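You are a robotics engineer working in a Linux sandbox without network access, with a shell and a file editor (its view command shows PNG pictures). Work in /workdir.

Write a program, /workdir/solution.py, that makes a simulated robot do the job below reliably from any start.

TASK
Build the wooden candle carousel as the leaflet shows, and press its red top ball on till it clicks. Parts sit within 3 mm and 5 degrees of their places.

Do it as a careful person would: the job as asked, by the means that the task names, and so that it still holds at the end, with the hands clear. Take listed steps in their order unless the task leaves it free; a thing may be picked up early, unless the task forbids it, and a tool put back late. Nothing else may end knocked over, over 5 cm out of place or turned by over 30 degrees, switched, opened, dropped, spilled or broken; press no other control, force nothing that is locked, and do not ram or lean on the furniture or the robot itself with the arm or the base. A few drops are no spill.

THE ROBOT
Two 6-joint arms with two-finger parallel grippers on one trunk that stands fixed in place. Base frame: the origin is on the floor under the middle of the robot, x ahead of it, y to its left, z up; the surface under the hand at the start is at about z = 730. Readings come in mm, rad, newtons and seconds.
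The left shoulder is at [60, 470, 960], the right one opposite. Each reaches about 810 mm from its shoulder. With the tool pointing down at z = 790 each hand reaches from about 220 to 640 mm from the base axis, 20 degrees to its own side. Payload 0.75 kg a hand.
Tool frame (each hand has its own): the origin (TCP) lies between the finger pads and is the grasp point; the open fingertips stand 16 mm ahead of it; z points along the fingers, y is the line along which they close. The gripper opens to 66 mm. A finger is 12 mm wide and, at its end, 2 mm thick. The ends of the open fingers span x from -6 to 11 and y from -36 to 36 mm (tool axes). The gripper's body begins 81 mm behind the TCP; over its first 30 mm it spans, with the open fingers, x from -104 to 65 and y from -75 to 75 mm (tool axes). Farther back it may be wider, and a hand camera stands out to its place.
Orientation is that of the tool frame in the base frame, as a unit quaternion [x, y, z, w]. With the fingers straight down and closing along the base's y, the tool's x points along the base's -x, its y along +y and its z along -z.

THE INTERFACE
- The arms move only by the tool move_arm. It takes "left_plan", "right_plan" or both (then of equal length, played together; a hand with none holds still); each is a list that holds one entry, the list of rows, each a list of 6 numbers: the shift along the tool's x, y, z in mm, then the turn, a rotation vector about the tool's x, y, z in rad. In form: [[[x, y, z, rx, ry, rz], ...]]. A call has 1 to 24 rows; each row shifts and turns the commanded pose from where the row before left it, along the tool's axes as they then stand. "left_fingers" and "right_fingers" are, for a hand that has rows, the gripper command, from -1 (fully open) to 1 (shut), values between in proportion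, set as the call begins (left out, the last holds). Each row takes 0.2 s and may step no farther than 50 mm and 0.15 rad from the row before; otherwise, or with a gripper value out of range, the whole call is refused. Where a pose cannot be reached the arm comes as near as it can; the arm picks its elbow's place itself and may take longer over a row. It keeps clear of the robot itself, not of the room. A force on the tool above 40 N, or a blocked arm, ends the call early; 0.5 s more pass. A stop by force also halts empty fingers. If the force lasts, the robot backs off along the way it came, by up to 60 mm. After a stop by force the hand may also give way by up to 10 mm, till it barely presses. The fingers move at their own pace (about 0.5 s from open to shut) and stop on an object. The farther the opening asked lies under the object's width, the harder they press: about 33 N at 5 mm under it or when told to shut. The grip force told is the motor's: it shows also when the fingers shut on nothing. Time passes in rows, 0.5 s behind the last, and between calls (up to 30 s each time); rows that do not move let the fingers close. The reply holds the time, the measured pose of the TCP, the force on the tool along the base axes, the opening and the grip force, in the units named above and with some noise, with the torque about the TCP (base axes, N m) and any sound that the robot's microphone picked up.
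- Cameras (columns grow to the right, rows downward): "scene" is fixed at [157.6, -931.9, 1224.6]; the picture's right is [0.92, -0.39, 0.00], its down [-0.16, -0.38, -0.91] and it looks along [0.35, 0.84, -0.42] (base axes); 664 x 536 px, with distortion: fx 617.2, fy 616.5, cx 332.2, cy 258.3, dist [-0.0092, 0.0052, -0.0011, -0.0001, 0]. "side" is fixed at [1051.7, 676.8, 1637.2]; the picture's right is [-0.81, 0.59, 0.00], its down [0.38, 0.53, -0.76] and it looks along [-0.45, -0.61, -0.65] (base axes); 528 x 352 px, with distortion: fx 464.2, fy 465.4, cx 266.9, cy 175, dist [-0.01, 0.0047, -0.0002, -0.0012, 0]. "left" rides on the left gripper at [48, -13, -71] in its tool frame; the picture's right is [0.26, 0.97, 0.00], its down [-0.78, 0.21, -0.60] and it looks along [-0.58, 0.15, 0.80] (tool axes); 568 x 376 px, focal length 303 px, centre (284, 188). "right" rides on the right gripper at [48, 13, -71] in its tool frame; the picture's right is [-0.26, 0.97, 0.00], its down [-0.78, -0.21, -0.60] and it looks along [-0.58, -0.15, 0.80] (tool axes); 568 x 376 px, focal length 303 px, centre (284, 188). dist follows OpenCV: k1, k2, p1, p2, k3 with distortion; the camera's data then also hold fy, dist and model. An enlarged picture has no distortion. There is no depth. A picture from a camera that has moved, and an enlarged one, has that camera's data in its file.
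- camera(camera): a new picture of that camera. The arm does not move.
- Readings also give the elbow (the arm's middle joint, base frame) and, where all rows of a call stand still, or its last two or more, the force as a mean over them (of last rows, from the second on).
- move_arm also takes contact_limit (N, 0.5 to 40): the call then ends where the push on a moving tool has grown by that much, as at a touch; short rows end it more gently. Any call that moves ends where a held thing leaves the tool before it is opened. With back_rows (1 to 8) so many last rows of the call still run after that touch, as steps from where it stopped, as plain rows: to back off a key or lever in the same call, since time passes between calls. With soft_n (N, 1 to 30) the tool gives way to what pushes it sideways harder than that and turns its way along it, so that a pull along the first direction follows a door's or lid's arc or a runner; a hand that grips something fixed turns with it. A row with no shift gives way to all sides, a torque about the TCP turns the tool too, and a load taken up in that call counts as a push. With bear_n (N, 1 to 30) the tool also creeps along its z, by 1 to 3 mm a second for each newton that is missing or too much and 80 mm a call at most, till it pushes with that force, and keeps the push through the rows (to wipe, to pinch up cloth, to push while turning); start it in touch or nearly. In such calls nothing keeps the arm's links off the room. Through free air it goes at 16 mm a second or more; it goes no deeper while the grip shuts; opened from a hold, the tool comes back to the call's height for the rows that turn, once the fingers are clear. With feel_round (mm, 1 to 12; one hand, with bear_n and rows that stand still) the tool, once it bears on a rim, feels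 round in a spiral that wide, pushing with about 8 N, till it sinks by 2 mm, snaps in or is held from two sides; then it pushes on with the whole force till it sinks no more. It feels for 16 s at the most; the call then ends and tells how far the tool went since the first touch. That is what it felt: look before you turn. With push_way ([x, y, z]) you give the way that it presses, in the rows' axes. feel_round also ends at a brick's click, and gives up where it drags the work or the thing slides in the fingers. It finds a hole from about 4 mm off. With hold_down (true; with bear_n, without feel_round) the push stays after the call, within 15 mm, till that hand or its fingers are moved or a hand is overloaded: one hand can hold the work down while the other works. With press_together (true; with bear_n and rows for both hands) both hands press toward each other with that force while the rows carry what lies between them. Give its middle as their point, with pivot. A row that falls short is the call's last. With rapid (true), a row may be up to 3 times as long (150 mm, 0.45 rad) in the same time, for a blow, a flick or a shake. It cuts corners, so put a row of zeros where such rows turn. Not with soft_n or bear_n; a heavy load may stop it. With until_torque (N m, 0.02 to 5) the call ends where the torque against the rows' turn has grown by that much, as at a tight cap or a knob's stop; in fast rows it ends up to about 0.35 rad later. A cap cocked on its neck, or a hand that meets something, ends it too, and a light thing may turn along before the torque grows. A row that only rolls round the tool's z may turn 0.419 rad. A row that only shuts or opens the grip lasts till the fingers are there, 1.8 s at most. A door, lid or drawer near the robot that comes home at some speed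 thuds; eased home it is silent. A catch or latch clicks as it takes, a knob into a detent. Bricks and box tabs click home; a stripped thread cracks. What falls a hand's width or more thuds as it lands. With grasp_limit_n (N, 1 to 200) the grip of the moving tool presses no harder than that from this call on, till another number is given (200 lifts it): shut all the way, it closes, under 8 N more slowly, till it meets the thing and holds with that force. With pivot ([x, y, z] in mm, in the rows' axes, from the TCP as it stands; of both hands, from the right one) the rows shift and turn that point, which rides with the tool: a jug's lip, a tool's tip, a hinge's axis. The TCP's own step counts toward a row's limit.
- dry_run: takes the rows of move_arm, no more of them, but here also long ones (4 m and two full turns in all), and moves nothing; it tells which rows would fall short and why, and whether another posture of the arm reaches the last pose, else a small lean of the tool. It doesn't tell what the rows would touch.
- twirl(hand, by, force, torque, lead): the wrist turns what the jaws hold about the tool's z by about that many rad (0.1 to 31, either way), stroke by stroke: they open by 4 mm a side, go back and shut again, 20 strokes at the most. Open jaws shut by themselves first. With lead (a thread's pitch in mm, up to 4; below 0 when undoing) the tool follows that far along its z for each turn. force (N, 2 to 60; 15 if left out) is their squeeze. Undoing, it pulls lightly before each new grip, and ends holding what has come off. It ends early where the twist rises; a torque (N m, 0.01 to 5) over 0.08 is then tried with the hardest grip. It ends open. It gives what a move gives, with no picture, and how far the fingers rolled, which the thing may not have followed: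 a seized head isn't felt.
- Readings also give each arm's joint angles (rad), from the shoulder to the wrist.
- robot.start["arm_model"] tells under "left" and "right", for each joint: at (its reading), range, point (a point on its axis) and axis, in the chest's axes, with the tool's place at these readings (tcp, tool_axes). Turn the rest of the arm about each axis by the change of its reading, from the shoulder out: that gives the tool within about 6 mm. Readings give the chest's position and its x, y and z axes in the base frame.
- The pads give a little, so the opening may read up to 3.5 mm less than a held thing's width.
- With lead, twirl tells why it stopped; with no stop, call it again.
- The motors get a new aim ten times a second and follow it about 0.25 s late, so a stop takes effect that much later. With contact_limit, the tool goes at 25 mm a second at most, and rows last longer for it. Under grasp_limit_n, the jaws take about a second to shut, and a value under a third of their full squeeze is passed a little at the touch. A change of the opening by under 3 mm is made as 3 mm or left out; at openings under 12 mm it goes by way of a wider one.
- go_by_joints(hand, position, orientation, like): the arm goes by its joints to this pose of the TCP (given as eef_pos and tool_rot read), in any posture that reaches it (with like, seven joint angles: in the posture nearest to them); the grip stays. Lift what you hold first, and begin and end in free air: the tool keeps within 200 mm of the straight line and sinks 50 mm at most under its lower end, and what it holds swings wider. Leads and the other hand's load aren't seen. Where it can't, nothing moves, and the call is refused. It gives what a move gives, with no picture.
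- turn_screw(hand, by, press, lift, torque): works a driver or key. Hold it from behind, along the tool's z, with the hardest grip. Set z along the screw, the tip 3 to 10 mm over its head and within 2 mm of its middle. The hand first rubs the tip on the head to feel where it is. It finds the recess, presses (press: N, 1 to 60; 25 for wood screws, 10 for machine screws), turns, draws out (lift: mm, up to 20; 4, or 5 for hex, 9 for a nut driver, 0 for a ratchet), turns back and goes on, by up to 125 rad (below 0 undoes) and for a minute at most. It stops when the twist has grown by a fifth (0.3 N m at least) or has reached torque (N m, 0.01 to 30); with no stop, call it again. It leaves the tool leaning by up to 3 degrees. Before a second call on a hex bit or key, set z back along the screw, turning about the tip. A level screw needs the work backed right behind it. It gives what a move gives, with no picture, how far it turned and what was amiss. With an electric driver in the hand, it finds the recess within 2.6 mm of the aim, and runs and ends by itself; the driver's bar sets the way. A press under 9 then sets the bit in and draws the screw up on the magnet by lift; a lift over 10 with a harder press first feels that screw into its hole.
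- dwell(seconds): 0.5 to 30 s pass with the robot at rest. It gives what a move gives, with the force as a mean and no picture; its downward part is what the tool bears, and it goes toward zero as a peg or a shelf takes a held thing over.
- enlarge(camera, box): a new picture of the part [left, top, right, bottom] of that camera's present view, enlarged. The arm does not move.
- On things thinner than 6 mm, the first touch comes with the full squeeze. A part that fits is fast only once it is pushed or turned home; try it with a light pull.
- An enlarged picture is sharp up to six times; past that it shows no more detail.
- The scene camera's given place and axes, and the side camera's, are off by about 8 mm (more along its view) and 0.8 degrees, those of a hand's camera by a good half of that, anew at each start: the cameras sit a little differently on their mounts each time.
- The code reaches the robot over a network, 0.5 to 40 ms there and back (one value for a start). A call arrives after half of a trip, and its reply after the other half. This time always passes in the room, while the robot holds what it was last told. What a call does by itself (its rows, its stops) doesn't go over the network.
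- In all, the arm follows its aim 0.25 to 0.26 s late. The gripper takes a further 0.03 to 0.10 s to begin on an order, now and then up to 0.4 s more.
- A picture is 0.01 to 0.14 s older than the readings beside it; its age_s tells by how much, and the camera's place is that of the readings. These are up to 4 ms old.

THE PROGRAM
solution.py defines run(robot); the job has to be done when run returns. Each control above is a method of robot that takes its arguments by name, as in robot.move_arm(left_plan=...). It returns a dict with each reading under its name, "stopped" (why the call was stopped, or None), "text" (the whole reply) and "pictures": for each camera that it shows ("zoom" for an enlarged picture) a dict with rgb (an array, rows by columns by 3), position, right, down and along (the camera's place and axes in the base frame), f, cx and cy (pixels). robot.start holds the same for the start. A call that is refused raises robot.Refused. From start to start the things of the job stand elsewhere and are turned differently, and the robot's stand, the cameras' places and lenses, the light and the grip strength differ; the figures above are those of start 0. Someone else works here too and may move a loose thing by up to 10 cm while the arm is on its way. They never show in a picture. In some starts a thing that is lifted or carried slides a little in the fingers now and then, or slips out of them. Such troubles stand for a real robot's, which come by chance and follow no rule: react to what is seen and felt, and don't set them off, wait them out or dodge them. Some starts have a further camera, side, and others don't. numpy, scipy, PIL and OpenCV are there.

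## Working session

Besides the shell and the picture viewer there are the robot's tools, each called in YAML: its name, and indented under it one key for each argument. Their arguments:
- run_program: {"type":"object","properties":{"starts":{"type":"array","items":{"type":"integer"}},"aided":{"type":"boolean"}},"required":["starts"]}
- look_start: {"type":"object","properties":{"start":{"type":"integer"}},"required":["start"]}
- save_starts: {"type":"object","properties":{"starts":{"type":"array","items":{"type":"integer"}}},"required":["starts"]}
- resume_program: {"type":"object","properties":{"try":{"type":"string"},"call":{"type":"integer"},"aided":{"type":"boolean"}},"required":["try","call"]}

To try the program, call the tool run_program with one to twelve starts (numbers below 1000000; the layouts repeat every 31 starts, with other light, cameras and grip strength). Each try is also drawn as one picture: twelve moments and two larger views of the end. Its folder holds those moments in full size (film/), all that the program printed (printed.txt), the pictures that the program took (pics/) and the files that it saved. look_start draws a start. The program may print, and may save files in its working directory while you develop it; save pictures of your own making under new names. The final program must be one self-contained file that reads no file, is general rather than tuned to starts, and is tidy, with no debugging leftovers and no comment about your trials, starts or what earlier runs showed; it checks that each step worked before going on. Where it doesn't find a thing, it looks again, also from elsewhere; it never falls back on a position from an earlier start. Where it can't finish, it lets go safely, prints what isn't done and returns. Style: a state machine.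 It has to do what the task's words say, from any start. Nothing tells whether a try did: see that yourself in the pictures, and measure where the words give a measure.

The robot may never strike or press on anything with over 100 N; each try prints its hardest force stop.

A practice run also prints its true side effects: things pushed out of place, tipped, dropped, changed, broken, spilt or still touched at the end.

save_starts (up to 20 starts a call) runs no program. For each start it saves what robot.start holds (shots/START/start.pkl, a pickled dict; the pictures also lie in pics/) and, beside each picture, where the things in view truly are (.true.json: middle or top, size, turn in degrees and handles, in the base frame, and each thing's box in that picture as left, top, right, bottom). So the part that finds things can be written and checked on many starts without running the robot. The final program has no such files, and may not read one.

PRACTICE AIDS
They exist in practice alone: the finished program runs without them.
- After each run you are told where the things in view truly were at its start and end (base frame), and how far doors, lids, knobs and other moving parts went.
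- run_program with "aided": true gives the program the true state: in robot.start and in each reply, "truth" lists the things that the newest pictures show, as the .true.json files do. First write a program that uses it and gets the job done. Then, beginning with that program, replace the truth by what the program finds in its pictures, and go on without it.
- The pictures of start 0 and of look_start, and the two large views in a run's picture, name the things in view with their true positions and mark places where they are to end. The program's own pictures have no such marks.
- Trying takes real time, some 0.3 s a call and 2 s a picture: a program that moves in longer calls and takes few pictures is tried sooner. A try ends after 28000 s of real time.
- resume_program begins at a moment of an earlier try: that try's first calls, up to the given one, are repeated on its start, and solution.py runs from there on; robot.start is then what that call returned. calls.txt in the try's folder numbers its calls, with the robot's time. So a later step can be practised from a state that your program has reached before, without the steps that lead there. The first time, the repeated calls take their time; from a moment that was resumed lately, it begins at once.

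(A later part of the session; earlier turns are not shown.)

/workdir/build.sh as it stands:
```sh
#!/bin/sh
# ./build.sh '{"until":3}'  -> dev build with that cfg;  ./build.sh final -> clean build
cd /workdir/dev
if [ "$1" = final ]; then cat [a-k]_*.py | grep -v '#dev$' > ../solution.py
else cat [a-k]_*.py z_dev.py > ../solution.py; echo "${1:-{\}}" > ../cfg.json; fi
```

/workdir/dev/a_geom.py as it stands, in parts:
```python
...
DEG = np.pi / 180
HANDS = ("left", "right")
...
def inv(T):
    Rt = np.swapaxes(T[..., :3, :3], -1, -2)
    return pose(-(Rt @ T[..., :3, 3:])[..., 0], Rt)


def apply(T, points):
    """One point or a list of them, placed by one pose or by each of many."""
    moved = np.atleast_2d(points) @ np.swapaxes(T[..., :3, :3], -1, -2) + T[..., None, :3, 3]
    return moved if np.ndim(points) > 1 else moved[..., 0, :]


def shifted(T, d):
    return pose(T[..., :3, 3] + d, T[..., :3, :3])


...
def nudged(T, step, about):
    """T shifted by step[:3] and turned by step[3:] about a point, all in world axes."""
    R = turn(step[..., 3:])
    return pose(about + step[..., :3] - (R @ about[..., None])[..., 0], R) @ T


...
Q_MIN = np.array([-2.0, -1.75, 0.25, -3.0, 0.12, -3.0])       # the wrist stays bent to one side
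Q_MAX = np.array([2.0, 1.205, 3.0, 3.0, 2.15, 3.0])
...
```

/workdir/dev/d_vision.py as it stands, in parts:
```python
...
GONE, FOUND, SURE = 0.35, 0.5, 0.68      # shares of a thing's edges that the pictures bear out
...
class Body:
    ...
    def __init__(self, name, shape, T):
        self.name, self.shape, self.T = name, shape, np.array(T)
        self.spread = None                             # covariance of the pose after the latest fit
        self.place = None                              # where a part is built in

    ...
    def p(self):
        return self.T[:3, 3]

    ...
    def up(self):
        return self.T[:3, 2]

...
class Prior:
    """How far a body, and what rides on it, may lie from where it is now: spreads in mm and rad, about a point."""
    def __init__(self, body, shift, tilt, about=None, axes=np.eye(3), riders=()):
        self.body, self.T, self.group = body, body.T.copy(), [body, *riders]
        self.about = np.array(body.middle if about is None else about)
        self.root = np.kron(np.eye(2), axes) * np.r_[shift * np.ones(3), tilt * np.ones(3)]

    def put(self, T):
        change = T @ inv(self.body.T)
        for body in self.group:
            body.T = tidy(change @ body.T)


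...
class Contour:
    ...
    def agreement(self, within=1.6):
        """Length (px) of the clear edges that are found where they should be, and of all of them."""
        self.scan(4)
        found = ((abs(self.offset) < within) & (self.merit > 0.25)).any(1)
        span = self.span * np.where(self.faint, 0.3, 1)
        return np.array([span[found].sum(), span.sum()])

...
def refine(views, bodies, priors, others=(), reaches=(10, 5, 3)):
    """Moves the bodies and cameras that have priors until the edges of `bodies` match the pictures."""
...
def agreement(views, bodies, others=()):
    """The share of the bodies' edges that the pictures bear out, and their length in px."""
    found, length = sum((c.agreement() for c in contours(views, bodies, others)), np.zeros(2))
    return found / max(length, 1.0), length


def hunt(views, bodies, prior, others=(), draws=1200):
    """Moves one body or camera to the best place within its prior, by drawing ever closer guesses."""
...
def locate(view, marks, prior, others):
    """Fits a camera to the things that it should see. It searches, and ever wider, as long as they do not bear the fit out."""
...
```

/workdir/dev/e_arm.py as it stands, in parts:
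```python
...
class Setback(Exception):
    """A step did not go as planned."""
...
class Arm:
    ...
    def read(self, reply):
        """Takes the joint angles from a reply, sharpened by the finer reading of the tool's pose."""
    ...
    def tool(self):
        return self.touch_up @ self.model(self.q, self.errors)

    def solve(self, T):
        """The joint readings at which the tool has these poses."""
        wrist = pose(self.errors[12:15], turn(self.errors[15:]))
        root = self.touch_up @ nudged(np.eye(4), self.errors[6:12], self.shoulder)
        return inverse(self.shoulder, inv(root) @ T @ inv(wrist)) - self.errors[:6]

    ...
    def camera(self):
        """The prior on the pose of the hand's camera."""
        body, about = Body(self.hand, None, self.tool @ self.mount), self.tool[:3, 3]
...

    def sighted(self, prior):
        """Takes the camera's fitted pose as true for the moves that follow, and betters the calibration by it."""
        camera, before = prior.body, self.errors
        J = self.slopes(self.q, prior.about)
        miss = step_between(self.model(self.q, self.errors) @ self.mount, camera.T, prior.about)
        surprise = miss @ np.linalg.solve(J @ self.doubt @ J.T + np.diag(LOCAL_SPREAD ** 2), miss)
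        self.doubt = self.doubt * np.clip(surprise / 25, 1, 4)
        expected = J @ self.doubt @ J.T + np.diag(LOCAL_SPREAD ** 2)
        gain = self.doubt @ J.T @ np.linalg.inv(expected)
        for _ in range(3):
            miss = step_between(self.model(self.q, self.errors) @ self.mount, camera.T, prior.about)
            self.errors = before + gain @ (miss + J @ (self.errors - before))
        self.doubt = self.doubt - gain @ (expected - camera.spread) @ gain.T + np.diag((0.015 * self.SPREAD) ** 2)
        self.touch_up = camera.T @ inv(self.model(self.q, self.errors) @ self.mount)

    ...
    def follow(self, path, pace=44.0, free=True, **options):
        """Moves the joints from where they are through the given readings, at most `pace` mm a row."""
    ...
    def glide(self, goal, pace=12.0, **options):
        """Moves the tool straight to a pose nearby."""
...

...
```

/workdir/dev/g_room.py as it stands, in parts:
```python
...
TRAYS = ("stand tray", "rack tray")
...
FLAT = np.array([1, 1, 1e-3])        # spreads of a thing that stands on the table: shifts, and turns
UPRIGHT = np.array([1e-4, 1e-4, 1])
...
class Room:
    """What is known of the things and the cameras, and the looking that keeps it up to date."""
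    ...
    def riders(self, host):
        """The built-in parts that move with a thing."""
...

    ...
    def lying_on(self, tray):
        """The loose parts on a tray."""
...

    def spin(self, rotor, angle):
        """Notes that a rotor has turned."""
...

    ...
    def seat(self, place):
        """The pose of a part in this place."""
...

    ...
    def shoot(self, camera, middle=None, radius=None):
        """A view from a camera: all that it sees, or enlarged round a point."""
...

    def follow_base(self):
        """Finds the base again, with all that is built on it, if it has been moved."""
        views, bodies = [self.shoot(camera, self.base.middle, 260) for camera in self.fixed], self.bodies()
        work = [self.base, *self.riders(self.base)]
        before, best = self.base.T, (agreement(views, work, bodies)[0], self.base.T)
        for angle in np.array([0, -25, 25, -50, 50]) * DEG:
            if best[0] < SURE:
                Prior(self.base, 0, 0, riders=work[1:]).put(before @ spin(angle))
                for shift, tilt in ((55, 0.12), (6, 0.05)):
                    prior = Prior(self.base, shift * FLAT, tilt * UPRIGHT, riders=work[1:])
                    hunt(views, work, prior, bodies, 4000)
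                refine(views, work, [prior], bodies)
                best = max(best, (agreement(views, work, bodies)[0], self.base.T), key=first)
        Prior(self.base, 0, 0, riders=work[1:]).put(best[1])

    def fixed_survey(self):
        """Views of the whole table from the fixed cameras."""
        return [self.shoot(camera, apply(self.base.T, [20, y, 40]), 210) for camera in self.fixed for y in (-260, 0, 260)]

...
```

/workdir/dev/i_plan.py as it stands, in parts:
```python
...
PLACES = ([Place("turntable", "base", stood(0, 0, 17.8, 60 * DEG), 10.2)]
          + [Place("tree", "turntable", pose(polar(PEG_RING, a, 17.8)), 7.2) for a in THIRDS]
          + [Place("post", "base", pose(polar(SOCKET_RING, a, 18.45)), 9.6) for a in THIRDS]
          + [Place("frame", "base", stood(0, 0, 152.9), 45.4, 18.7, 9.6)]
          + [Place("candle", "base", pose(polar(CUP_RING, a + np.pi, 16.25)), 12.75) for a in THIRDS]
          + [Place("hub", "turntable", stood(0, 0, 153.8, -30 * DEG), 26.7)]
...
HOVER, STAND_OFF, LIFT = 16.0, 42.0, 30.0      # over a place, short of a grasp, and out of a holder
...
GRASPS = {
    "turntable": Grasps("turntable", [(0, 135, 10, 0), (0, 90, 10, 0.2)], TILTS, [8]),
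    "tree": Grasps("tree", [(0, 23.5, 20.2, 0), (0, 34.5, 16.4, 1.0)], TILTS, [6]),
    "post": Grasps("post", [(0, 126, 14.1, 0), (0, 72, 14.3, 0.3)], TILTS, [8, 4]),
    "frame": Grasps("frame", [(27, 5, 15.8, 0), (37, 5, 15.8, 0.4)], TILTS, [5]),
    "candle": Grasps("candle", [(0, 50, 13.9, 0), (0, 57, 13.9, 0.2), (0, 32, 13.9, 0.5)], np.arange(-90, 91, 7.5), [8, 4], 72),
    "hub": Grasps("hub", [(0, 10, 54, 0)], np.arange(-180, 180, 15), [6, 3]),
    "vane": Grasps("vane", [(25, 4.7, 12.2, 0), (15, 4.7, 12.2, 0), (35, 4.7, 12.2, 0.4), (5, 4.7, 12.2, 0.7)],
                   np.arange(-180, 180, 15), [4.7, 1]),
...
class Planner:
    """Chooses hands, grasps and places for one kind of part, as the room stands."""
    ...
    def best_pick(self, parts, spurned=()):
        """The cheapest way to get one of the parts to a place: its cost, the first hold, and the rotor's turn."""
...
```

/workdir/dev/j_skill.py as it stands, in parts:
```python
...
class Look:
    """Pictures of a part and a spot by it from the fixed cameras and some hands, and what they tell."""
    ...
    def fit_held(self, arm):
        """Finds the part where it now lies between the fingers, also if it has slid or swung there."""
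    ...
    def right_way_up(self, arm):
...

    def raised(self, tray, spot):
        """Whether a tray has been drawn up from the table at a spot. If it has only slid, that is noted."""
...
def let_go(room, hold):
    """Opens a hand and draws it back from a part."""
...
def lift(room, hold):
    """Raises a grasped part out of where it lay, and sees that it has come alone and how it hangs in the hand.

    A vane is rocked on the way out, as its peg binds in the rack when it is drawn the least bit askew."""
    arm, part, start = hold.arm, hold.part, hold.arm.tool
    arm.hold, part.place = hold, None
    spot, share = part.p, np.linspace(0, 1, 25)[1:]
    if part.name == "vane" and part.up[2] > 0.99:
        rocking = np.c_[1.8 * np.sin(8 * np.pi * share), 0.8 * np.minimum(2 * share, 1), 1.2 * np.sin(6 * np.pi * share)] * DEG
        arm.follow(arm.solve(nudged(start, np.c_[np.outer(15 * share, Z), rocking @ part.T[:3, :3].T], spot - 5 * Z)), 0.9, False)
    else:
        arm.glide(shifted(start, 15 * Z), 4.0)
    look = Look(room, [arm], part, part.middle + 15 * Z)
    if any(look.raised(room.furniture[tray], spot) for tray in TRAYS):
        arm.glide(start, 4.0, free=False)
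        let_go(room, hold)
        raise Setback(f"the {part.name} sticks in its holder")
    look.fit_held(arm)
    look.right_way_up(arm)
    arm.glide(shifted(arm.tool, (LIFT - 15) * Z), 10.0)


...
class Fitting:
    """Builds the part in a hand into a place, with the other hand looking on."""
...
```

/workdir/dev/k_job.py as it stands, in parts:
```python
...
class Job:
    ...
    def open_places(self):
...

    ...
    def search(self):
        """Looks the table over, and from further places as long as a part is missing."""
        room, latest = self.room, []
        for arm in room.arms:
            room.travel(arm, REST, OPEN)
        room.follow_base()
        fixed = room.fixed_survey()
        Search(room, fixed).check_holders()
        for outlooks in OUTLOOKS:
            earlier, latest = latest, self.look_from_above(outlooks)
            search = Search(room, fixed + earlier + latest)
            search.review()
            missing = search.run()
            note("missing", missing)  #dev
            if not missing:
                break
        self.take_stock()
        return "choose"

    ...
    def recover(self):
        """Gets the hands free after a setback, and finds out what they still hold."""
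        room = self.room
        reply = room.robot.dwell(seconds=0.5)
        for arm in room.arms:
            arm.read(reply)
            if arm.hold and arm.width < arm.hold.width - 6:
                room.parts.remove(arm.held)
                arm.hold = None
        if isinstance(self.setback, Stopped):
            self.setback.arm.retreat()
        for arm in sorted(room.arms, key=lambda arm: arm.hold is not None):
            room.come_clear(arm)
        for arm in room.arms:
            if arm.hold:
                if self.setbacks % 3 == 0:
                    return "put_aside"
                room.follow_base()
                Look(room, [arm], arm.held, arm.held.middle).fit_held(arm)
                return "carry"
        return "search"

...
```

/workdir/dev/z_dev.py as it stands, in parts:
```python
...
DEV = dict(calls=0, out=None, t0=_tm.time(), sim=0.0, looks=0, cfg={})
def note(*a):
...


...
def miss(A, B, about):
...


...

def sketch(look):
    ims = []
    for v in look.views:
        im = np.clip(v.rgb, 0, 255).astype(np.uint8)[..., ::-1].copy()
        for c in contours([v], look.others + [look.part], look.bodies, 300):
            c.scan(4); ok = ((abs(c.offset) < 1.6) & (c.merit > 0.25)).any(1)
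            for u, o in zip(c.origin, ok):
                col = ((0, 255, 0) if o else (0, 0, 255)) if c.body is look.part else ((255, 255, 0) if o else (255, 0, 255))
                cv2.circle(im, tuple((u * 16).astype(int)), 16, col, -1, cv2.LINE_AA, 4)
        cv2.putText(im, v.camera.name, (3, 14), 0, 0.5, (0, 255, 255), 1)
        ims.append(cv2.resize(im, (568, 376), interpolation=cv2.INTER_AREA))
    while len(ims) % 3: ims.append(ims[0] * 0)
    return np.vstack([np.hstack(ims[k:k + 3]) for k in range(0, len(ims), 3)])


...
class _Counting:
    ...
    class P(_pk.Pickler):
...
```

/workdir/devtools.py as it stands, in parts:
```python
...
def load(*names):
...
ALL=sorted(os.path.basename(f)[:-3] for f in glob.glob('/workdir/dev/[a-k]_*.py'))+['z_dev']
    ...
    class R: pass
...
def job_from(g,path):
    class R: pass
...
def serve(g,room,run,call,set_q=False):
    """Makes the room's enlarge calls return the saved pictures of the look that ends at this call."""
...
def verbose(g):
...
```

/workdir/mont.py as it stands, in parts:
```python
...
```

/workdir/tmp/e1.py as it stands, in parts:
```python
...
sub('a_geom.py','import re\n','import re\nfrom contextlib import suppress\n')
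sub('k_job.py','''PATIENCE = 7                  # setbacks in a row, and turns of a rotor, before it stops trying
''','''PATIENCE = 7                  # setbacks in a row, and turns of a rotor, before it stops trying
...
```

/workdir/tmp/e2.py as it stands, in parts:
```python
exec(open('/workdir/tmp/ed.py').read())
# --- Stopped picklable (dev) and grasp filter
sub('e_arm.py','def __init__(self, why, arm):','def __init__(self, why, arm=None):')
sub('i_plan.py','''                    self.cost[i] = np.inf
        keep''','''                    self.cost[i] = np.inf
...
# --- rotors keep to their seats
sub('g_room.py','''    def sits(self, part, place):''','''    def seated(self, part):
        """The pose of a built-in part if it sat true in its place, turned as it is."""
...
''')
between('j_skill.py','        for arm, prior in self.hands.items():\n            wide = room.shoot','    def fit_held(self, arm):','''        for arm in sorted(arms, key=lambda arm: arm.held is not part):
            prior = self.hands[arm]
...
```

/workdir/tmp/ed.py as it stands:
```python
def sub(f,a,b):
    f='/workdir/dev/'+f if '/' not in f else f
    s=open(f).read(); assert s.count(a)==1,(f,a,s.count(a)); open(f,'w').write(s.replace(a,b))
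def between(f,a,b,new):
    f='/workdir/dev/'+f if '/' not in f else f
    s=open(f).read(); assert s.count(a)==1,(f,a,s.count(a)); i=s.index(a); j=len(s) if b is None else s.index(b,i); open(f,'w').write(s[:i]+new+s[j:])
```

```bash
cd /workdir && cat > tmp/e3.py <<'EOF'
exec(open('/workdir/tmp/ed.py').read())
sub('i_plan.py','[(25, 4.7, 12.2, 0), (15, 4.7, 12.2, 0), (35, 4.7, 12.2, 0.4), (5, 4.7, 12.2, 0.7)]','[(25, 4.7, 12.2, 0), (20, 4.7, 12.2, 0), (14, 4.7, 12.2, 0), (5, 4.7, 12.2, 0.7)]')
between('j_skill.py','    spot, share = part.p,','    look.right_way_up(arm)\n    arm.glide(shifted(arm.tool, (LIFT','''    spot, share, racked = part.p, np.linspace(0, 1, 25)[1:], part.name == "vane" and part.up[2] > 0.99
    if racked:
        rocking = np.c_[1.8 * np.sin(8 * np.pi * share), 0.8 * np.minimum(2 * share, 1), 1.2 * np.sin(6 * np.pi * share)] * DEG
        arm.follow(arm.solve(nudged(start, np.c_[np.outer(15 * share, Z), rocking @ part.T[:3, :3].T], spot - 5 * Z)), 0.9, False)
    else:
        arm.glide(shifted(start, 15 * Z), 4.0)
    look = Look(room, [arm], part, part.middle + 15 * Z)
    stuck, expected = any(look.raised(room.furniture[tray], spot) for tray in TRAYS), part.p
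    if not stuck:
        look.fit_held(arm)
    if stuck or racked and part.p[2] < expected[2] - 5:
        arm.glide(start, 4.0, free=False)
        let_go(room, hold)
        raise Setback(f"the {part.name} sticks in its holder")
''')
between('g_room.py','    def follow_base(self):','    def fixed_survey(self):','''    def follow(self, body, riders, enough):
        """Finds the base or a tray again, with what it bears, if too few of their edges show where they were."""
        views, bodies = [self.shoot(camera, body.middle, 260) for camera in self.fixed], self.bodies()
        group, before = [body, *riders], body.T
        best = (agreement(views, group, bodies)[0] + 0.05, before)
        for angle in np.array([0, -25, 25, -50, 50]) * DEG:
            if best[0] < enough:
                Prior(body, 0, 0, riders=riders).put(before @ spin(angle))
                for shift, tilt in ((55, 0.12), (6, 0.05)):
                    prior = Prior(body, shift * FLAT, tilt * UPRIGHT, riders=riders)
                    hunt(views, group, prior, bodies, 4000)
                refine(views, group, [prior], bodies)
                best = max(best, (agreement(views, group, bodies)[0], body.T), key=first)
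        Prior(body, 0, 0, riders=riders).put(best[1])
        note("follow", body.name, best[0], miss(body.T, before, body.p))  #dev

    def follow_base(self):
        self.follow(self.base, self.riders(self.base), SURE)

''')
sub('k_job.py','''        room.follow_base()
        fixed = room.fixed_survey()
''','''        room.follow_base()
        for tray in TRAYS:
            room.follow(room.furniture[tray], room.lying_on(room.furniture[tray]), FOUND)
        fixed = room.fixed_survey()
''')
sub('k_job.py','''                if self.setbacks % 3 == 0:
                    return "put_aside"
                room.follow_base()
''','''                room.follow_base()
                if self.setbacks % 3 == 0:
                    return "put_aside"
''')
EOF
./py tmp/e3.py; cat > tmp/v4.py <<'EOF'
from devtools import *
g=load(*ALL);globals().update({k:v for k,v in g.items() if k[0]!='_' and k not in('load','sheet','draw')})
print({k:len(v.T) for k,v in GRASPS.items()})
for run in ['032_start5','032_start2']:
  for f in sorted(glob.glob(f'runs/{run}/ck*_choose.pkl')):
    job=job_from(g,f);room=job.room
    pl=job.open_places()
    if not pl or pl[0].kind!='vane' or (run[-1]=='5' and int(f[-15:-11])>1050): continue
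    t=time.time();P=Planner(room,'vane',True);cost,h,angle=P.best_pick([p for p in room.parts if p.name=='vane' and not p.place])
    print(f[-22:],len(pl),'%.2f'%cost,h.arm.hand,apply(h.T,h.pad).round(0),round(np.arctan2(h.T[0,2],-h.T[2,2])/DEG),round(angle/DEG),'final %.1f'%P.final[h.arm][h.index],'%.0fs'%(time.time()-t),flush=True)
EOF
./py tmp/v4.py
```

```text
{'turntable': 224, 'tree': 29, 'post': 60, 'frame': 22, 'candle': 150, 'hub': 192, 'vane': 288, 'ball': 56}
art5/ck0917_choose.pkl 7 1.40 left [25.  0.  5.] -15 0 final 0.8 11s
art5/ck0979_choose.pkl 6 1.79 left [20.  0.  5.] -45 0 final 0.8 9s
art5/ck1045_choose.pkl 5 2.00 left [25.  0.  5.] 45 0 final 0.8 9s
art2/ck1137_choose.pkl 7 4.63 right [14.  0.  5.] -60 0 final 1.8 16s
art2/ck1189_choose.pkl 7 4.62 right [14.  0.  5.] -60 0 final 1.8 16s
art2/ck1244_choose.pkl 6 5.34 left [20.  0.  5.] -45 30 final 4.0 14s
art2/ck1259_choose.pkl 6 2.56 left [20.  0.  5.] -45 0 final 1.2 14s
art2/ck1324_choose.pkl 5 12.55 left [5. 0. 5.] 30 0 final inf 15s
art2/ck1402_choose.pkl 4 13.34 left [14.  0.  5.] -45 -120 final 5.7 11s
art2/ck1475_choose.pkl 3 14.27 left [14.  0.  5.] -45 60 final 7.1 7s
art2/ck1490_choose.pkl 3 16.04 left [5. 0. 5.] 30 60 final inf 9s
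art2/ck1505_choose.pkl 3 14.03 left [5. 0. 5.] 30 0 final inf 9s
art2/ck1573_choose.pkl 2 16.18 left [5. 0. 5.] 30 60 final inf 6s
art2/ck1589_choose.pkl 2 14.23 left [5. 0. 5.] 30 0 final inf 6s
```

```bash
cd /workdir && cat > tmp/v5.py <<'EOF'
from devtools import *
g=load(*ALL);globals().update({k:v for k,v in g.items() if k[0]!='_' and k not in('load','sheet','draw')})
job=job_from(g,'runs/032_start2/ck1686_fit.pkl');room=job.room;L,R=room.arms
verbose(g)
F=job.plan;F.eyes=room.arms;R.width=66
for c in (1694,1700,1706,1712,1717,1724,1742):
    serve(g,room,'032_start2',c,['left','right']);room.bodies()
    F.look()
job=job_from(g,'runs/032_start2/ck0622_hand_over.pkl');room=job.room;L,R=room.arms
hold,posture,onward=job.plan;part=hold.part
L.width=onward.opened
serve(g,room,'032_start2',630,['left','right']);room.bodies()
look=Look(room,[L,R],part,apply(onward.tool,onward.pad));look.fit_held(R)
serve(g,room,'032_start2',641,['left','right']);R.hold=None;L.hold=onward;L.width=12.8;R.width=26
look=Look(room,[L,R],part,part.middle);look.fit_held(L)
F=Fitting(room,L,PLACES[8],np.eye(4));F.place=[p for p in PLACES if p.kind=='candle'][1];F.eyes=room.arms;R.width=66
for c in (654,669,676):
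    serve(g,room,'032_start2',c,['left','right']);room.bodies()
    F.place=min([p for p in PLACES if p.kind=='candle'],key=lambda p:np.linalg.norm(room.seat(p)[:3,3]-part.p))
    F.look()
EOF
./py tmp/v5.py
```

```text
[0 0s 3r] look ball 0.77 le0.89/284 le0.88/359 ri0.60/172 ri0.65/337 low 0.75/810 vane sd [0.37, 0.39, 0.25]
[0 0s 3r]   seen [-1.3, 1.8, 0.0, -0.3, 0.5, -151.5] 2.26 24.14 host tilt 0.14
[0 0s 6r] look ball 0.78 le0.84/287 le0.81/329 ri0.74/168 ri0.71/329 low 0.68/472 vane sd [0.34, 0.38, 0.3]
[0 0s 6r]   seen [-0.7, 0.2, 0.0, 0.1, -1.1, -151.5] 0.7 10.55 host tilt 0.15
[0 0s 7r] look ball 0.77 le0.81/284 le0.76/340 ri0.71/164 ri0.79/332 low 0.74/420 vane sd [0.35, 0.38, 0.3]
[0 0s 8r]   seen [2.7, -2.8, -0.0, -0.5, 0.2, -151.3] 3.9 10.69 host tilt 0.2
[0 0s 10r] look ball 0.82 le0.84/276 le0.84/339 ri0.81/172 ri0.80/342 low 0.75/765 vane sd [0.34, 0.36, 0.28]
[0 0s 11r]   seen [3.5, -5.5, -0.0, -0.3, 0.8, -151.8] 6.53 14.09 host tilt 0.22
[0 0s 13r] look ball 0.79 le0.82/284 le0.80/341 ri0.72/156 ri0.80/306 low 0.70/493 vane sd [0.35, 0.38, 0.31]
[0 0s 14r]   seen [2.9, -4.1, -0.0, -0.2, -0.7, -151.4] 5.04 7.76 host tilt 0.2
[0 0s 16r] look ball 0.80 le0.82/276 le0.82/343 ri0.74/156 ri0.78/295 low 0.69/499 vane sd [0.35, 0.38, 0.31]
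[0 0s 16r]   seen [2.9, -4.3, -0.1, -0.0, -1.4, -151.5] 5.2 7.67 host tilt 0.67
[0 0s 19r] look ball 0.77 le0.81/280 le0.75/343 ri0.79/156 ri0.76/308 low 0.70/506 vane sd [0.35, 0.39, 0.3]
[0 0s 19r]   seen [2.8, -4.1, -0.0, 0.1, -1.1, -151.4] 4.95 7.63 host tilt 0.5
[0 0s 19r]     locate left 0 0.28 765.95 1.01
[0 0s 20r]     locate left 1 0.28 769.94 1.13
[0 0s 20r]     locate left 4 0.87 889.17 9.51
[0 0s 21r] look candle 0.96 sc0.99/577 ri1.00/112 ri0.85/180 le0.91/381 le0.98/522 low 0.68/1555 stand tray sd [0.27, 0.32, 0.26]
[0 0s 23r] look candle 0.76 sc0.95/452 le0.63/389 le0.57/467 ri1.00/120 ri0.88/259 low 0.65/1325 stand tray sd [0.25, 0.33, 0.24]
[0 0s 23r]     locate left 0 0.16 2452.38 0.7
[0 0s 24r]     locate left 1 0.83 2425.8 5.31
[0 0s 25r] look candle 0.83 si0.94/128 le0.96/365 le0.92/515 ri0.31/52 ri0.40/175 low 0.61/635 rack tray sd [0.21, 0.27, 0.15]
[0 0s 26r]   seen [-5.6, 6.5, -0.0, 3.8, 6.0, -30.1] 8.59 19.98 host tilt 0.0
[0 0s 26r]     locate left 0 0.6 2349.45 3.02
[0 0s 26r]     locate left 1 0.59 2397.45 2.94
[0 0s 27r]     locate left 4 0.73 2492.03 8.28
[0 0s 27r]     locate right 0 0.64 5028.54 2.38
[0 0s 27r]     locate right 1 0.65 5035.6 2.38
[0 0s 29r]     locate right 4 0.65 5021.12 2.68
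[0 0s 30r] look candle 0.95 si0.91/136 le0.95/266 le1.00/413 ri0.00/0 ri0.56/36 low 0.58/862 post sd [0.28, 0.4, 0.36]
[0 0s 31r]   seen [0.3, 0.3, -0.0, 1.3, 1.5, -32.0] 0.44 7.57 host tilt 0.0
[0 0s 33r] look candle 0.88 si0.88/128 le0.74/208 le0.99/302 ri0.00/0 ri0.81/65 low 0.65/618 rack tray sd [0.22, 0.34, 0.35]
[0 0s 33r]   seen [0.5, -0.5, -0.0, -4.6, -3.4, -33.2] 0.71 0.91 host tilt 0.0
```

```bash
cd /workdir && cat > tmp/v6.py <<'EOF'
from devtools import *
g=load(*ALL);globals().update({k:v for k,v in g.items() if k[0]!='_' and k not in('load','sheet','draw')})
g['Stopped'].__init__=lambda s,why,arm=None: Exception.__init__(s,why)
fs=sorted(glob.glob('runs/032_start2/ck*_choose.pkl'))
for f in fs[:4]+fs[6:12]+fs[-8:-6]+fs[-1:]:
    job=job_from(g,f);L,R=job.room.arms
    print(f[-17:-11],'L',(L.errors[:6]*1000).round(0),L.errors[6:9].round(1),(L.errors[9:12]*1000).round(0),L.errors[12:15].round(1),(L.errors[15:]*1000).round(0),'q',L.q.round(2))
job=job_from(g,'runs/032_start2/ck0622_hand_over.pkl');room=job.room;L,R=room.arms
print((np.sqrt(np.diag(L.doubt))*np.r_[[1000]*6,1,1,1,[1000]*3,1,1,1,[1000]*3]).round(1))
for c in (630,654,669):
    serve(g,room,'032_start2',c,['left','right']);print(L.q.round(2),L.tool[:3,3],L.tool[:3,2],L.tool[:3,0])
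print(Q_MIN,Q_MAX)
EOF
./py tmp/v6.py; sed -n 75,166p dev/a_geom.py | grep -n "def forward" -A22 | head -60
```

```text
ck0059 L [ -3.  -2.  11.  30. -13.  44.] [  1.6 -22.9   2.5] [-6.  5. -0.] [ 0.3  1.2 -0.4] [-2.  7.  2.] q [ 0.01 -0.56  1.66 -0.01  1.5   0.01]
ck0117 L [ -5.  -3.  11.  33. -12.  42.] [  1.6 -23.3   2.2] [-6.  6. -1.] [0.1 1.4 0.2] [0. 5. 2.] q [-0.71  0.97  1.   -1.16  0.78 -1.36]
ck0184 L [-13.  -7.  13.  31. -17.  36.] [  4.1 -19.9   1.2] [ 1.  6. -2.] [ 0.9  1.2 -0.7] [3. 7. 2.] q [-1.18  0.59  1.89  2.66  0.56  1.91]
ck0246 L [-12.  -5.  11.  34. -19.  33.] [  3.7 -18.9   0.5] [-1.  4. -2.] [ 1.1  1.  -0.5] [2. 8. 2.] q [-1.16  0.97  0.96  1.04  0.63  1.99]
ck0403 L [-16.   1.   5.  29. -18.  32.] [  4.6 -18.2   0.6] [-2.  0. -3.] [0.9 0.8 0.5] [2. 5. 1.] q [-0.71  0.99  1.   -1.01  0.62  0.59]
ck0457 L [-16.  -2.   6.  30. -17.  32.] [  4.  -17.4   0.6] [-4.  1. -2.] [0.8 0.8 0.3] [2. 5. 1.] q [-0.89  0.9   1.18 -1.07  0.45  0.58]
ck0520 L [-15.  -0.   7.  32. -19.  31.] [  5.2 -18.6  -0.1] [-6.  2. -3.] [0.4 0.8 0. ] [2. 5. 1.] q [-0.56  0.67  1.44 -1.14  1.    0.21]
ck0608 L [-20.  -5.   1.  37. -25.  36.] [  3.7 -16.9   1.2] [-12.  -0.  -2.] [-0.1  1.   0.1] [2. 5. 1.] q [-0.79  0.63  1.22 -0.81  0.67  0.32]
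ck0863 L [-17.  -4.  10.  41. -15.  32.] [  5.1 -17.7   0.3] [-11.   1.  -1.] [-0.7  0.6  0. ] [3. 4. 1.] q [ 0.01 -0.55  1.65 -0.01  1.5   0.01]
ck0919 L [-16.   0.   8.  39. -16.  32.] [  5.  -16.7  -0.4] [-10.   1.  -1.] [-0.4  0.7 -0.2] [4. 3. 1.] q [-0.73  0.94  1.38 -2.47  0.55  2.59]
ck1505 L [-16.  -1.   4.  41. -14.  32.] [  3.9 -19.   -1. ] [-3. -1. -1.] [-0.2  0.4  0.2] [3. 5. 0.] q [ 0.   -0.55  1.65  0.    1.5  -0.  ]
ck1573 L [-15.  -1.   3.  29. -10.  28.] [  3.8 -17.6  -0.7] [-4. -2. -1.] [-0.1  0.5  0.3] [3. 5. 0.] q [-0.68  0.9   1.09 -1.76  0.88 -1.63]
ck1865 L [-13.   0.   5.  34. -10.  27.] [  3.3 -19.   -0.5] [-3. -2. -1.] [-0.1  0.5  0.3] [ 1.  7. -0.] q [ 0.   -0.55  1.66 -0.01  1.5   0.01]
[7.6 3.8 2.7 2.7 1.9 8.2 0.9 1.  0.9 2.6 2.2 7.5 0.3 0.3 0.5 1.  1.  7.8]
[-0.65  0.8   1.14 -1.06  1.43  2.16] [375.74  -9.9  921.19] [-0.54 -0.65 -0.54] [ 0.57  0.19 -0.8 ]
[-0.77  1.06  1.08 -1.76  0.35  1.85] [518.84 -96.26 808.84] [ 0.36 -0.81 -0.46] [-0.21  0.41 -0.89]
[-0.77  1.1   1.1  -2.16  0.38  2.26] [519.73 -97.24 795.39] [ 0.39 -0.83 -0.4 ] [-0.16  0.36 -0.92]
[-2.   -1.75  0.25 -3.    0.12 -3.  ] [2.   1.21 3.   3.   2.15 3.  ]
69:def forward(shoulder, q):
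70-    return chain(shoulder, q)[0]
71-
72-
73-def jacobian(shoulder, q):
74-    T, points, axes = chain(shoulder, q)
75-    return np.vstack([np.cross(axes, T[:3, 3] - points).T, axes.T])
76-
77-
78-def inverse(shoulder, T):
79-    """Joint angles for tool poses; NaN if out of reach."""
80-    d = T[..., :3, 3] - HAND_LENGTH * T[..., :3, 2] - shoulder
81-    reach = np.linalg.norm(d, axis=-1)
82-    with np.errstate(invalid="ignore"):
83-        at_shoulder = np.arccos((UPPER_ARM ** 2 + reach ** 2 - FOREARM ** 2) / (2 * UPPER_ARM * reach))
84-        at_elbow = np.arccos((UPPER_ARM ** 2 + FOREARM ** 2 - reach ** 2) / (2 * UPPER_ARM * FOREARM))
85-    q0 = np.arctan2(d[..., 1], d[..., 0])
86-    q1 = np.arccos(d[..., 2] / reach) - at_shoulder - UPPER_BEND
87-    q2 = np.pi - at_elbow + UPPER_BEND
88-    fore = axis_turn(2, q0) @ axis_turn(1, q1 + q2 - np.pi / 2)
89-    M = np.swapaxes(fore, -1, -2) @ T[..., :3, :3] @ axis_turn(1, -np.pi / 2)
90-    q3 = np.arctan2(M[..., 1, 0], -M[..., 2, 0])
91-    q4 = np.arccos(np.clip(M[..., 0, 0], -1, 1))
```

```bash
cd /workdir && cat > tmp/e4.py <<'EOF'
exec(open('/workdir/tmp/ed.py').read())
sub('e_arm.py','''        self.doubt = self.doubt * np.clip(''','''        sighting(self, camera, miss, surprise)  #dev
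        self.doubt = self.doubt * np.clip(''')
sub('z_dev.py','''def sketch(look):''','''def sighting(arm, camera, miss, surprise):
    if DEV['out']:
        with open('sight.txt', 'a') as f:
            print(DEV['calls'], HANDS.index(arm.hand), int(arm.hold is not None), surprise, *arm.q, *arm.way, *(camera.T @ inv(arm.mount))[:3].ravel(), *miss, *np.sqrt(np.diag(camera.spread)), file=f)


def sketch(look):''')
EOF
./py tmp/e4.py; ./build.sh '{"states":170}' && ./py -c "import solution"
```

```text
(no output)
```

run_program:
  starts: [31,34]

```text
start 31: the program ran to its end; ended at 2568 s after 1939 calls; force stops 0; side effects: none; picture: runs/033_start31/film.png
truly, at the start (base frame, mm): carousel base middle [535.0, -150.0, 744.0], turned -90.0 degrees; carousel turntable middle [607.0, -468.0, 829.0], turned -90.0 degrees; little fir tree middle [560.0, 57.0, 767.0], turned -90.0 degrees; turned post middle [471.0, -314.0, 811.0], turned -90.0 degrees; small red candle middle [406.0, -314.0, 773.0], turned -90.0 degrees; little fir tree middle [560.0, 2.0, 767.0], turned -90.0 degrees; turned post middle [471.0, -394.0, 811.0], turned -90.0 degrees; small red candle middle [406.0, -394.0, 773.0], turned -90.0 degrees; little fir tree middle [663.0, 241.0, 759.0], turned -114.0 degrees; turned post middle [472.0, -474.0, 811.0], turned -90.0 degrees; small red candle middle [407.0, -474.0, 773.0], turned -90.0 degrees; three-armed top frame middle [593.0, -341.0, 751.0], turned -90.0 degrees; vane hub middle [388.0, 18.0, 747.0], turned 85.0 degrees; wooden vane middle [354.0, 141.0, 738.0], turned -96.0 degrees; wooden vane middle [446.0, 160.0, 756.0], turned -90.0 degrees; wooden vane middle [492.0, 160.0, 756.0], turned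 -90.0 degrees
truly, at the end (base frame, mm): carousel base middle [534.0, -174.0, 744.0], turned -80.0 degrees; carousel turntable middle [535.0, -174.0, 838.0], turned -80.0 degrees; little fir tree middle [551.0, -194.0, 795.0], turned -21.0 degrees; turned post middle [497.0, -129.0, 820.0], turned 115.0 degrees; small red candle middle [460.0, -187.0, 781.0], turned 140.0 degrees; little fir tree middle [509.0, -178.0, 795.0], turned -110.0 degrees; turned post middle [515.0, -229.0, 820.0], turned -112.0 degrees; small red candle middle [561.0, -104.0, 781.0], turned 84.0 degrees; little fir tree middle [544.0, -150.0, 795.0], turned -160.0 degrees; turned post middle [592.0, -164.0, 820.0], turned -95.0 degrees; small red candle middle [583.0, -232.0, 781.0], turned -120.0 degrees; three-armed top frame middle [549.0, -172.0, 888.0], turned -81.0 degrees; vane hub middle [535.0, -174.0, 911.0], turned -82.0 degrees; wooden vane middle [595.0, -198.0, 920.0], turned -22.0 degrees; wooden vane middle [585.0, -134.0, 920.0], turned 38.0 degrees; wooden vane middle [484.0, -214.0, 919.0], turned -142.0 degrees
Stopped, as the ball sticks in its holder. Not built in: ball

start 34: the program ran to its end; ended at 1983 s after 1676 calls; force stops 0; side effects: none; picture: runs/033_start34/film.png
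truly, at the start (base frame, mm): carousel base middle [485.0, 0.0, 744.0], turned -90.0 degrees; carousel turntable middle [555.0, -327.0, 829.0], turned -90.0 degrees; little fir tree middle [510.0, 207.0, 767.0], turned -90.0 degrees; turned post middle [420.0, -172.0, 811.0], turned -90.0 degrees; small red candle middle [355.0, -172.0, 773.0], turned -90.0 degrees; little fir tree middle [304.0, 161.0, 759.0], turned -178.0 degrees; turned post middle [420.0, -252.0, 811.0], turned -90.0 degrees; small red candle middle [355.0, -252.0, 773.0], turned -90.0 degrees; little fir tree middle [641.0, 178.0, 750.0], turned 151.0 degrees; turned post middle [420.0, -332.0, 811.0], turned -90.0 degrees; small red candle middle [355.0, -332.0, 773.0], turned -90.0 degrees; three-armed top frame middle [542.0, -200.0, 751.0], turned -90.0 degrees; vane hub middle [370.0, 180.0, 747.0], turned -90.0 degrees; wooden vane middle [350.0, 310.0, 756.0], turned -90.0 degrees; wooden vane middle [396.0, 310.0, 756.0], turned -90.0 degrees; wooden vane middle [442.0, 310.0, 756.0], turned -90.0 degrees
truly, at the end (base frame, mm): carousel base middle [485.0, 1.0, 744.0], turned -90.0 degrees; carousel turntable middle [492.0, 6.0, 839.0], turned -94.0 degrees; little fir tree middle [463.0, 6.0, 798.0], turned -122.0 degrees; turned post middle [462.0, 55.0, 821.0], turned 149.0 degrees; small red candle middle [523.0, 66.0, 781.0], turned -143.0 degrees; little fir tree middle [504.0, 25.0, 793.0], turned -4.0 degrees; turned post middle [462.0, -45.0, 821.0], turned -119.0 degrees; small red candle middle [410.0, 1.0, 781.0], turned 39.0 degrees; little fir tree middle [501.0, -20.0, 796.0], turned 178.0 degrees; turned post middle [549.0, 5.0, 821.0], turned -120.0 degrees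; small red candle middle [523.0, -64.0, 781.0], turned -135.0 degrees; three-armed top frame middle [511.0, 9.0, 889.0], turned -90.0 degrees; vane hub middle [499.0, 11.0, 911.0], turned 64.0 degrees; wooden vane middle [350.0, 311.0, 756.0], turned -90.0 degrees; wooden vane middle [564.0, 15.0, 914.0], turned 3.0 degrees; wooden vane middle [442.0, 311.0, 756.0], turned -90.0 degrees
Stopped, as list index out of range. Not built in: turntable, frame, vane, vane, vane, vane, vane, ball
```

```bash
cd /workdir && sed -i 's/np.float64//' sm && sed -i "s/x\[:110\]/x.replace('np.float64','')[:70]/" sm && ./sm 033_start31 033_start34 | cut -c1-520
```

```text
033_start31
 0-121 210r turntable r-15(0.19) seen4 st10 push low0.89 [-0.2 -0.2 0.3 -0.0 0.0 0.5] True
 121-178 101r tree r45(1.78) seen5 st7 push low0.79 [-0.1 -0.3 0.0 0.1 -0.1 -0.7] True
 178-226 90r tree r-45(3.45) seen3 st7 push low0.88 [-0.2 -0.3 0.0 -0.0 0.0 -1.5] True
 226-314 172r tree l-60(7.59)@60.0 tree l-60(4.53) seen5 st14 push low0.78 [-0.1 -0.0 -0.0 0.1 -0.1 0.2] True 244:EV turned 60.0 [(-58.98094031683928)]
 314-390 161r post r45(0.6) seen4 st11 push low0.78 [0.3 0.1 0.2 -0.2 0.1 0.2] True 330:EV turned -59.95 [(0.5474237820669264)]
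 390-447 116r post r-15(0.33) seen4 st8 push low0.82 [0.3 -0.2 0.1 -0.1 -0.2 -0.8] True
 447-504 121r post r30(0.36) seen4 st7 push low0.79 [-0.4 -0.4 0.2 -0.3 0.1 -0.1] True
 504-600 166r frame r-30(2.55) seen8 st22 push3 low0.86 [0.2 -0.5 0.2 -0.0 -0.0 -0.4] True
 600-673 292r candle r52(13.23) seen4 st13 push low0.87 [-0.7 -0.2 -0.2 -0.1 0.2 0.1] True HO
 673-724 180r candle r38(0.54) seen4 st9 push low0.82 [0.3 0.0 0.1 -0.1 -0.1 -0.3] True
 724-799 183r candle r30(0.55) seen6 st14 push low0.8 [-0.1 -0.4 -0.2 -0.1 0.2 0.1] True
 799-865 121r hub r-15(1.88) seen4 st13 push low0.86 [-0.1 -0.2 0.1 0.0 0.0 -0.1] True
 865-927 152r vane r-47(7.26) seen4 st12 push low0.71 [0.2 0.3 1.0 1.3 3.8 -0.4] True
 927-1006 200r vane l30(13.06) seen4 st12 push low0.78 [-0.1 0.2 1.0 0.6 3.8 -0.4] True HO
 1006-1081 176r vane l30(16.4) seen5 st9 push low0.72 [0.1 -0.0 1.1 0.8 3.9 -0.4] True HO
 1081-1170 250r vane l30(17.93)@60.0 vane l30(15.89) seen4 st9 push low0.82 [-0.2 -0.1 0.9 1.2 3.6 0.4] True 1096:EV turned 60.0 [(0.6887095534719629), (1.8330190040469867)] HO
 1170-1256 215r vane l30(18.14)@60.0 vane l30(16.09) seen4 st5 push low0.75 [-0.4 0.0 0.9 1.1 3.7 0.7] True 1186:EV turned 60.0 [(0.20293961143312), (-0.777481982807831)] HO
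 1256-1466 556r vane l-33(29.55) vane r-39(10.12)@60.0 vane r-39(8.05) vane r15(1.31) seen4 st12 push low0.49 [-0.0 0.4 1.0 0.8 4.0 0.3] True 1280:SETBACK the vane had to be laid down 1336:EV turned 60.0 [(0.036019362751173706), (-4.43063981030295)] 1360:SETBACK the vane had to be laid down
 1466-1939 994r ball r30(1.7) ball r30(1.62) ball r30(1.82) ball r-45(1.79) ball r30(1.86) ball r-45(1.96) ball r-45(1.97) seen0 st0 1481:EV turned 6.89 [(1.224691692081065), (-0.06982836939353534)] 1501:SETBACK the ball sticks in its holder 1558:EV turned -5.18 [(1.1749649251619603), (0.5678954677964849)] 1576:SETBACK the ball sticks in its holder 1634:SETBACK the ball sticks in its holder 1694:SETBACK the ball sticks in its holder 1757:SETBACK the ball sticks in its holder 1817:SETBACK the ball sticks in its hold
 total 2568s 4456r
033_start34
 0-183 270r turntable r-30(0.28) seen11 st27 push low0.86 [-0.3 -0.2 0.2 -0.1 0.0 -0.7] True
 183-231 89r tree l30(1.15) seen3 st8 push low0.78 [-0.2 -0.4 0.0 -0.0 -0.1 0.7] True
 231-284 88r tree l45(1.68) seen5 st10 push low0.74 [-0.0 -0.2 0.1 -0.1 0.0 2.8] True
 284-508 390r tree l-105(10.7) seen20 st66 push low0.66 [-0.0 -0.2 0.1 0.0 -0.0 -0.1] True HO 458:SETBACK the tree does not go in
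 508-579 162r post r60(0.73) seen5 st7 push low0.75 [-0.1 0.3 0.2 0.3 0.1 -0.9] True 523:EV turned -13.15 [(0.09656655370845439)]
 579-658 156r post r-15(0.31) seen6 st16 push low0.79 [0.2 -0.2 0.1 -0.0 -0.2 -0.6] True
 658-724 127r post r45(0.53) seen5 st16 push low0.73 [0.3 0.1 0.2 0.4 -0.1 0.2] True
 724-845 183r frame r-30(2.95) seen9 st41 push low0.84 [0.2 0.2 0.2 0.1 -0.2 0.2] True
 845-905 238r candle l-45(0.88) seen4 st14 push low0.88 [0.1 -0.2 -0.2 0.1 -0.1 0.6] True
 905-951 184r candle r38(0.57) seen4 st8 push low0.76 [-0.6 0.1 0.1 0.0 0.3 -0.2] True
 951-1009 166r candle r30(0.53) seen5 st11 push low0.75 [0.1 0.2 -0.2 -0.0 0.2 0.5] True
 1009-1093 179r hub l-30(2.15) seen7 st20 push3 low0.91 [0.0 -0.2 0.3 0.0 -0.0 0.1] True
 1093-1161 192r vane l-15(1.33) seen5 st12 push low0.86 [0.2 -0.3 0.8 0.2 3.8 -0.1] True
 1161-1212 139r vane l-45(1.81) seen4 st8 push low0.7 [0.2 -0.1 1.1 0.4 3.6 -0.1] True
 1212-1276 146r vane l-45(2.12) seen5 st10 push low0.81 [0.5 0.2 0.9 1.4 3.6 -0.0] True
 1276-1358 226r vane l-15(3.64)@-60.0 vane l-15(1.5) seen4 st13 push2 low0.8 [0.2 0.2 0.9 0.6 4.0 -0.1] True 1290:EV turned -60.0 [(0.21322383673184836), (3.1009733264456916)]
    Traceback (most recent call last):
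      File "solution.py", line 2264, in run
        self.state = getattr(self, self.state)()
                     ~~~~~~~~~~~~~~~~~~~~~~~~~^^
      File "solution.py", line 2319, in search
        search.review()
        ~~~~~~~~~~~~~^^
      File "solution.py", line 1494, in review
        if part.place and not room.sits(part, part.place):
                              ~~~~~~~~~^^^^^^^^^^^^^^^^^^
      File "solution.py", line 1218, in sits
        local = inv(self.seat(place)) @ part.T
                    ~~~~~~~~~^^^^^^^
      File "solution.py", line 1201, in seat
        return self.built(place.host)[0].T @ place.T
               ~~~~~~~~~~~~~~~~~~~~~~^^^
    IndexError: list index out of range
    Traceback (most recent call last):
      File "solution.py", line 2264, in run
        self.state = getattr(self, self.state)()
                     ~~~~~~~~~~~~~~~~~~~~~~~~~^^
      File "solution.py", line 2319, in search
        search.review()
        ~~~~~~~~~~~~~^^
      File "solution.py", line 1485, in review
        prior = room.leeway(rotor, 0.03, 0.4)
      File "solution.py", line 1213, in leeway
        prior.T = self.seated(rotor) if steadied else pose(self.seat(rotor.place)[:3, 3], rotor.T[:3, :3])
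                                                           ~~~~~~~~~^^^^^^^^^^^^^
      File "solution.py", line 1201, in seat
        return self.built(place.host)[0].T @ place.T
               ~~~~~~~~~~~~~~~~~~~~~~^^^
    IndexError: list index out of range
    Traceback (most recent call last):
      File "solution.py", line 2264, in run
        self.state = getattr(self, self.state)()
                     ~~~~~~~~~~~~~~~~~~~~~~~~~^^
      File "solution.py", line 2319, in search
        search.review()
        ~~~~~~~~~~~~~^^
      File "solution.py", line 1485, in review
        prior = room.leeway(rotor, 0.03, 0.4)
      File "solution.py", line 1213, in leeway
        prior.T = self.seated(rotor) if steadied else pose(self.seat(rotor.place)[:3, 3], rotor.T[:3, :3])
                                                           ~~~~~~~~~^^^^^^^^^^^^^
      File "solution.py", line 1201, in seat
        return self.built(place.host)[0].T @ place.T
               ~~~~~~~~~~~~~~~~~~~~~~^^^
    IndexError: list index out of range
    Traceback (most recent call last):
      File "solution.py", line 2264, in run
        self.state = getattr(self, self.state)()
                     ~~~~~~~~~~~~~~~~~~~~~~~~~^^
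      File "solution.py", line 2319, in search
        search.review()
        ~~~~~~~~~~~~~^^
      File "solution.py", line 1485, in review
        prior = room.leeway(rotor, 0.03, 0.4)
      File "solution.py", line 1213, in leeway
        prior.T = self.seated(rotor) if steadied else pose(self.seat(rotor.place)[:3, 3], rotor.T[:3, :3])
                                                           ~~~~~~~~~^^^^^^^^^^^^^
      File "solution.py", line 1201, in seat
        return self.built(place.host)[0].T @ place.T
               ~~~~~~~~~~~~~~~~~~~~~~^^^
    IndexError: list index out of range
    Traceback (most recent call last):
      File "solution.py", line 2264, in run
        self.state = getattr(self, self.state)()
                     ~~~~~~~~~~~~~~~~~~~~~~~~~^^
      File "solution.py", line 2319, in search
        search.review()
        ~~~~~~~~~~~~~^^
      File "solution.py", line 1485, in review
        prior = room.leeway(rotor, 0.03, 0.4)
      File "solution.py", line 1213, in leeway
        prior.T = self.seated(rotor) if steadied else pose(self.seat(rotor.place)[:3, 3], rotor.T[:3, :3])
                                                           ~~~~~~~~~^^^^^^^^^^^^^
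      File "solution.py", line 1201, in seat
        return self.built(place.host)[0].T @ place.T
               ~~~~~~~~~~~~~~~~~~~~~~^^^
    IndexError: list index out of range
    Traceback (most recent call last):
      File "solution.py", line 2264, in run
        self.state = getattr(self, self.state)()
                     ~~~~~~~~~~~~~~~~~~~~~~~~~^^
      File "solution.py", line 2319, in search
        search.review()
        ~~~~~~~~~~~~~^^
      File "solution.py", line 1485, in review
        prior = room.leeway(rotor, 0.03, 0.4)
      File "solution.py", line 1213, in leeway
        prior.T = self.seated(rotor) if steadied else pose(self.seat(rotor.place)[:3, 3], rotor.T[:3, :3])
                                                           ~~~~~~~~~^^^^^^^^^^^^^
      File "solution.py", line 1201, in seat
        return self.built(place.host)[0].T @ place.T
               ~~~~~~~~~~~~~~~~~~~~~~^^^
    IndexError: list index out of range
    Traceback (most recent call last):
      File "solution.py", line 2264, in run
        self.state = getattr(self, self.state)()
                     ~~~~~~~~~~~~~~~~~~~~~~~~~^^
      File "solution.py", line 2319, in search
        search.review()
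        ~~~~~~~~~~~~~^^
      File "solution.py", line 1485, in review
        prior = room.leeway(rotor, 0.03, 0.4)
      File "solution.py", line 1213, in leeway
        prior.T = self.seated(rotor) if steadied else pose(self.seat(rotor.place)[:3, 3], rotor.T[:3, :3])
                                                           ~~~~~~~~~^^^^^^^^^^^^^
      File "solution.py", line 1201, in seat
        return self.built(place.host)[0].T @ place.T
               ~~~~~~~~~~~~~~~~~~~~~~^^^
    IndexError: list index out of range
 1358-1676 622r vane l-15(3.43)@-60.0 seen0 st0 1372:SETBACK the hub is not turned as it should be 1413:SETBACK list index out of range 1457:SETBACK list index out of range 1499:SETBACK list index out of range 1544:SETBACK list index out of range 1589:SETBACK list index out of range 1633:SETBACK list index out of range 1674:SETBACK list index out of range
 total 1983s 3557r
```

```bash
cd /workdir && V="review" W=200 ./lg 033_start34 1358 24;  V="review" W=200 ./lg 033_start34 1276 12; ./py mont.py tmp/m.jpg 1 0.85 runs/033_start34/look136*.jpg runs/033_start34/look137*.jpg
```

```text
1358 look vane 0.92 sc0.97/724 si0.89/552 le0.84/445 le0.96/649 ri0.93/478 ri0.92/830 low 0.78/184 tree sd [0.2 0.23 0.09]
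1358 built [0.2 0.2 0.9 0.6 4.0 -0.1] True
1358 ===== choose
1358 plan vane 3.43 left -15 -60.0
1358 ===== turn
1363 look vane 0.90 sc0.94/795 si0.92/607 le0.82/465 le0.91/765 low 0.82/517 base sd [0.25 0.28 0.1]
1365 at grasp [1.0 -0.0 0.6 0.1 -0.1 0.1]
1371     locate left 0 0.3 3643.64 0.95
1371     locate left 1 0.29 3657.24 1.23
1371     locate left 4 0.33 3677.21 7.78
1372 look hub 0.02 sc0.02/540 le0.04/228 le0.01/544 low 0.04/325 post sd [0.38 0.54 0.2]
1372 SETBACK the hub is not turned as it should be
1372 ===== recover
1373 ===== search
1377 follow base 0.44 [0.0 -0.0 0.0 0.0 -0.0 -0.0]
1379 follow stand tray 0.9 [0.0 0.0 0.0 0.0 0.0 0.0]
1381 follow rack tray 0.98 [0.0 -0.0 0.0 0.0 -0.0 0.0]
1413 SETBACK list index out of range
Traceback (most recent call last):
  File "solution.py" line 2264 in run
    self.state = getattr(self self.state)()
                 ~~~~~~~~~~~~~~~~~~~~~~~~~^^
  File "solution.py" line 2319 in search
1276 look vane 0.85 sc0.96/567 si0.96/525 le0.86/347 le0.88/519 ri0.90/319 ri0.61/621 low 0.75/556 rack tray sd [0.28 0.31 0.09]
1276 built [0.5 0.2 0.9 1.4 3.6 -0.0] True
1276 ===== choose
1276 plan vane 3.64 left -15 -60.0
1276 ===== turn
1281 look vane 0.89 sc0.92/763 si0.91/591 le0.68/432 le0.95/707 low 0.75/2549 frame sd [0.27 0.3 0.1]
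1283 at grasp [0.8 0.1 0.1 0.2 0.1 0.1]
1290 look hub 0.87 sc0.88/589 le0.89/212 le0.85/471 low 0.87/1335 vane sd [0.28 0.39 0.09]
1290 EV turned -60.0 [np.float64(0.21322383673184836) np.float64(3.1009733264456916)]
1290 ===== choose
1290 plan vane 1.5 left -15 0.0
1290 ===== fetch
```

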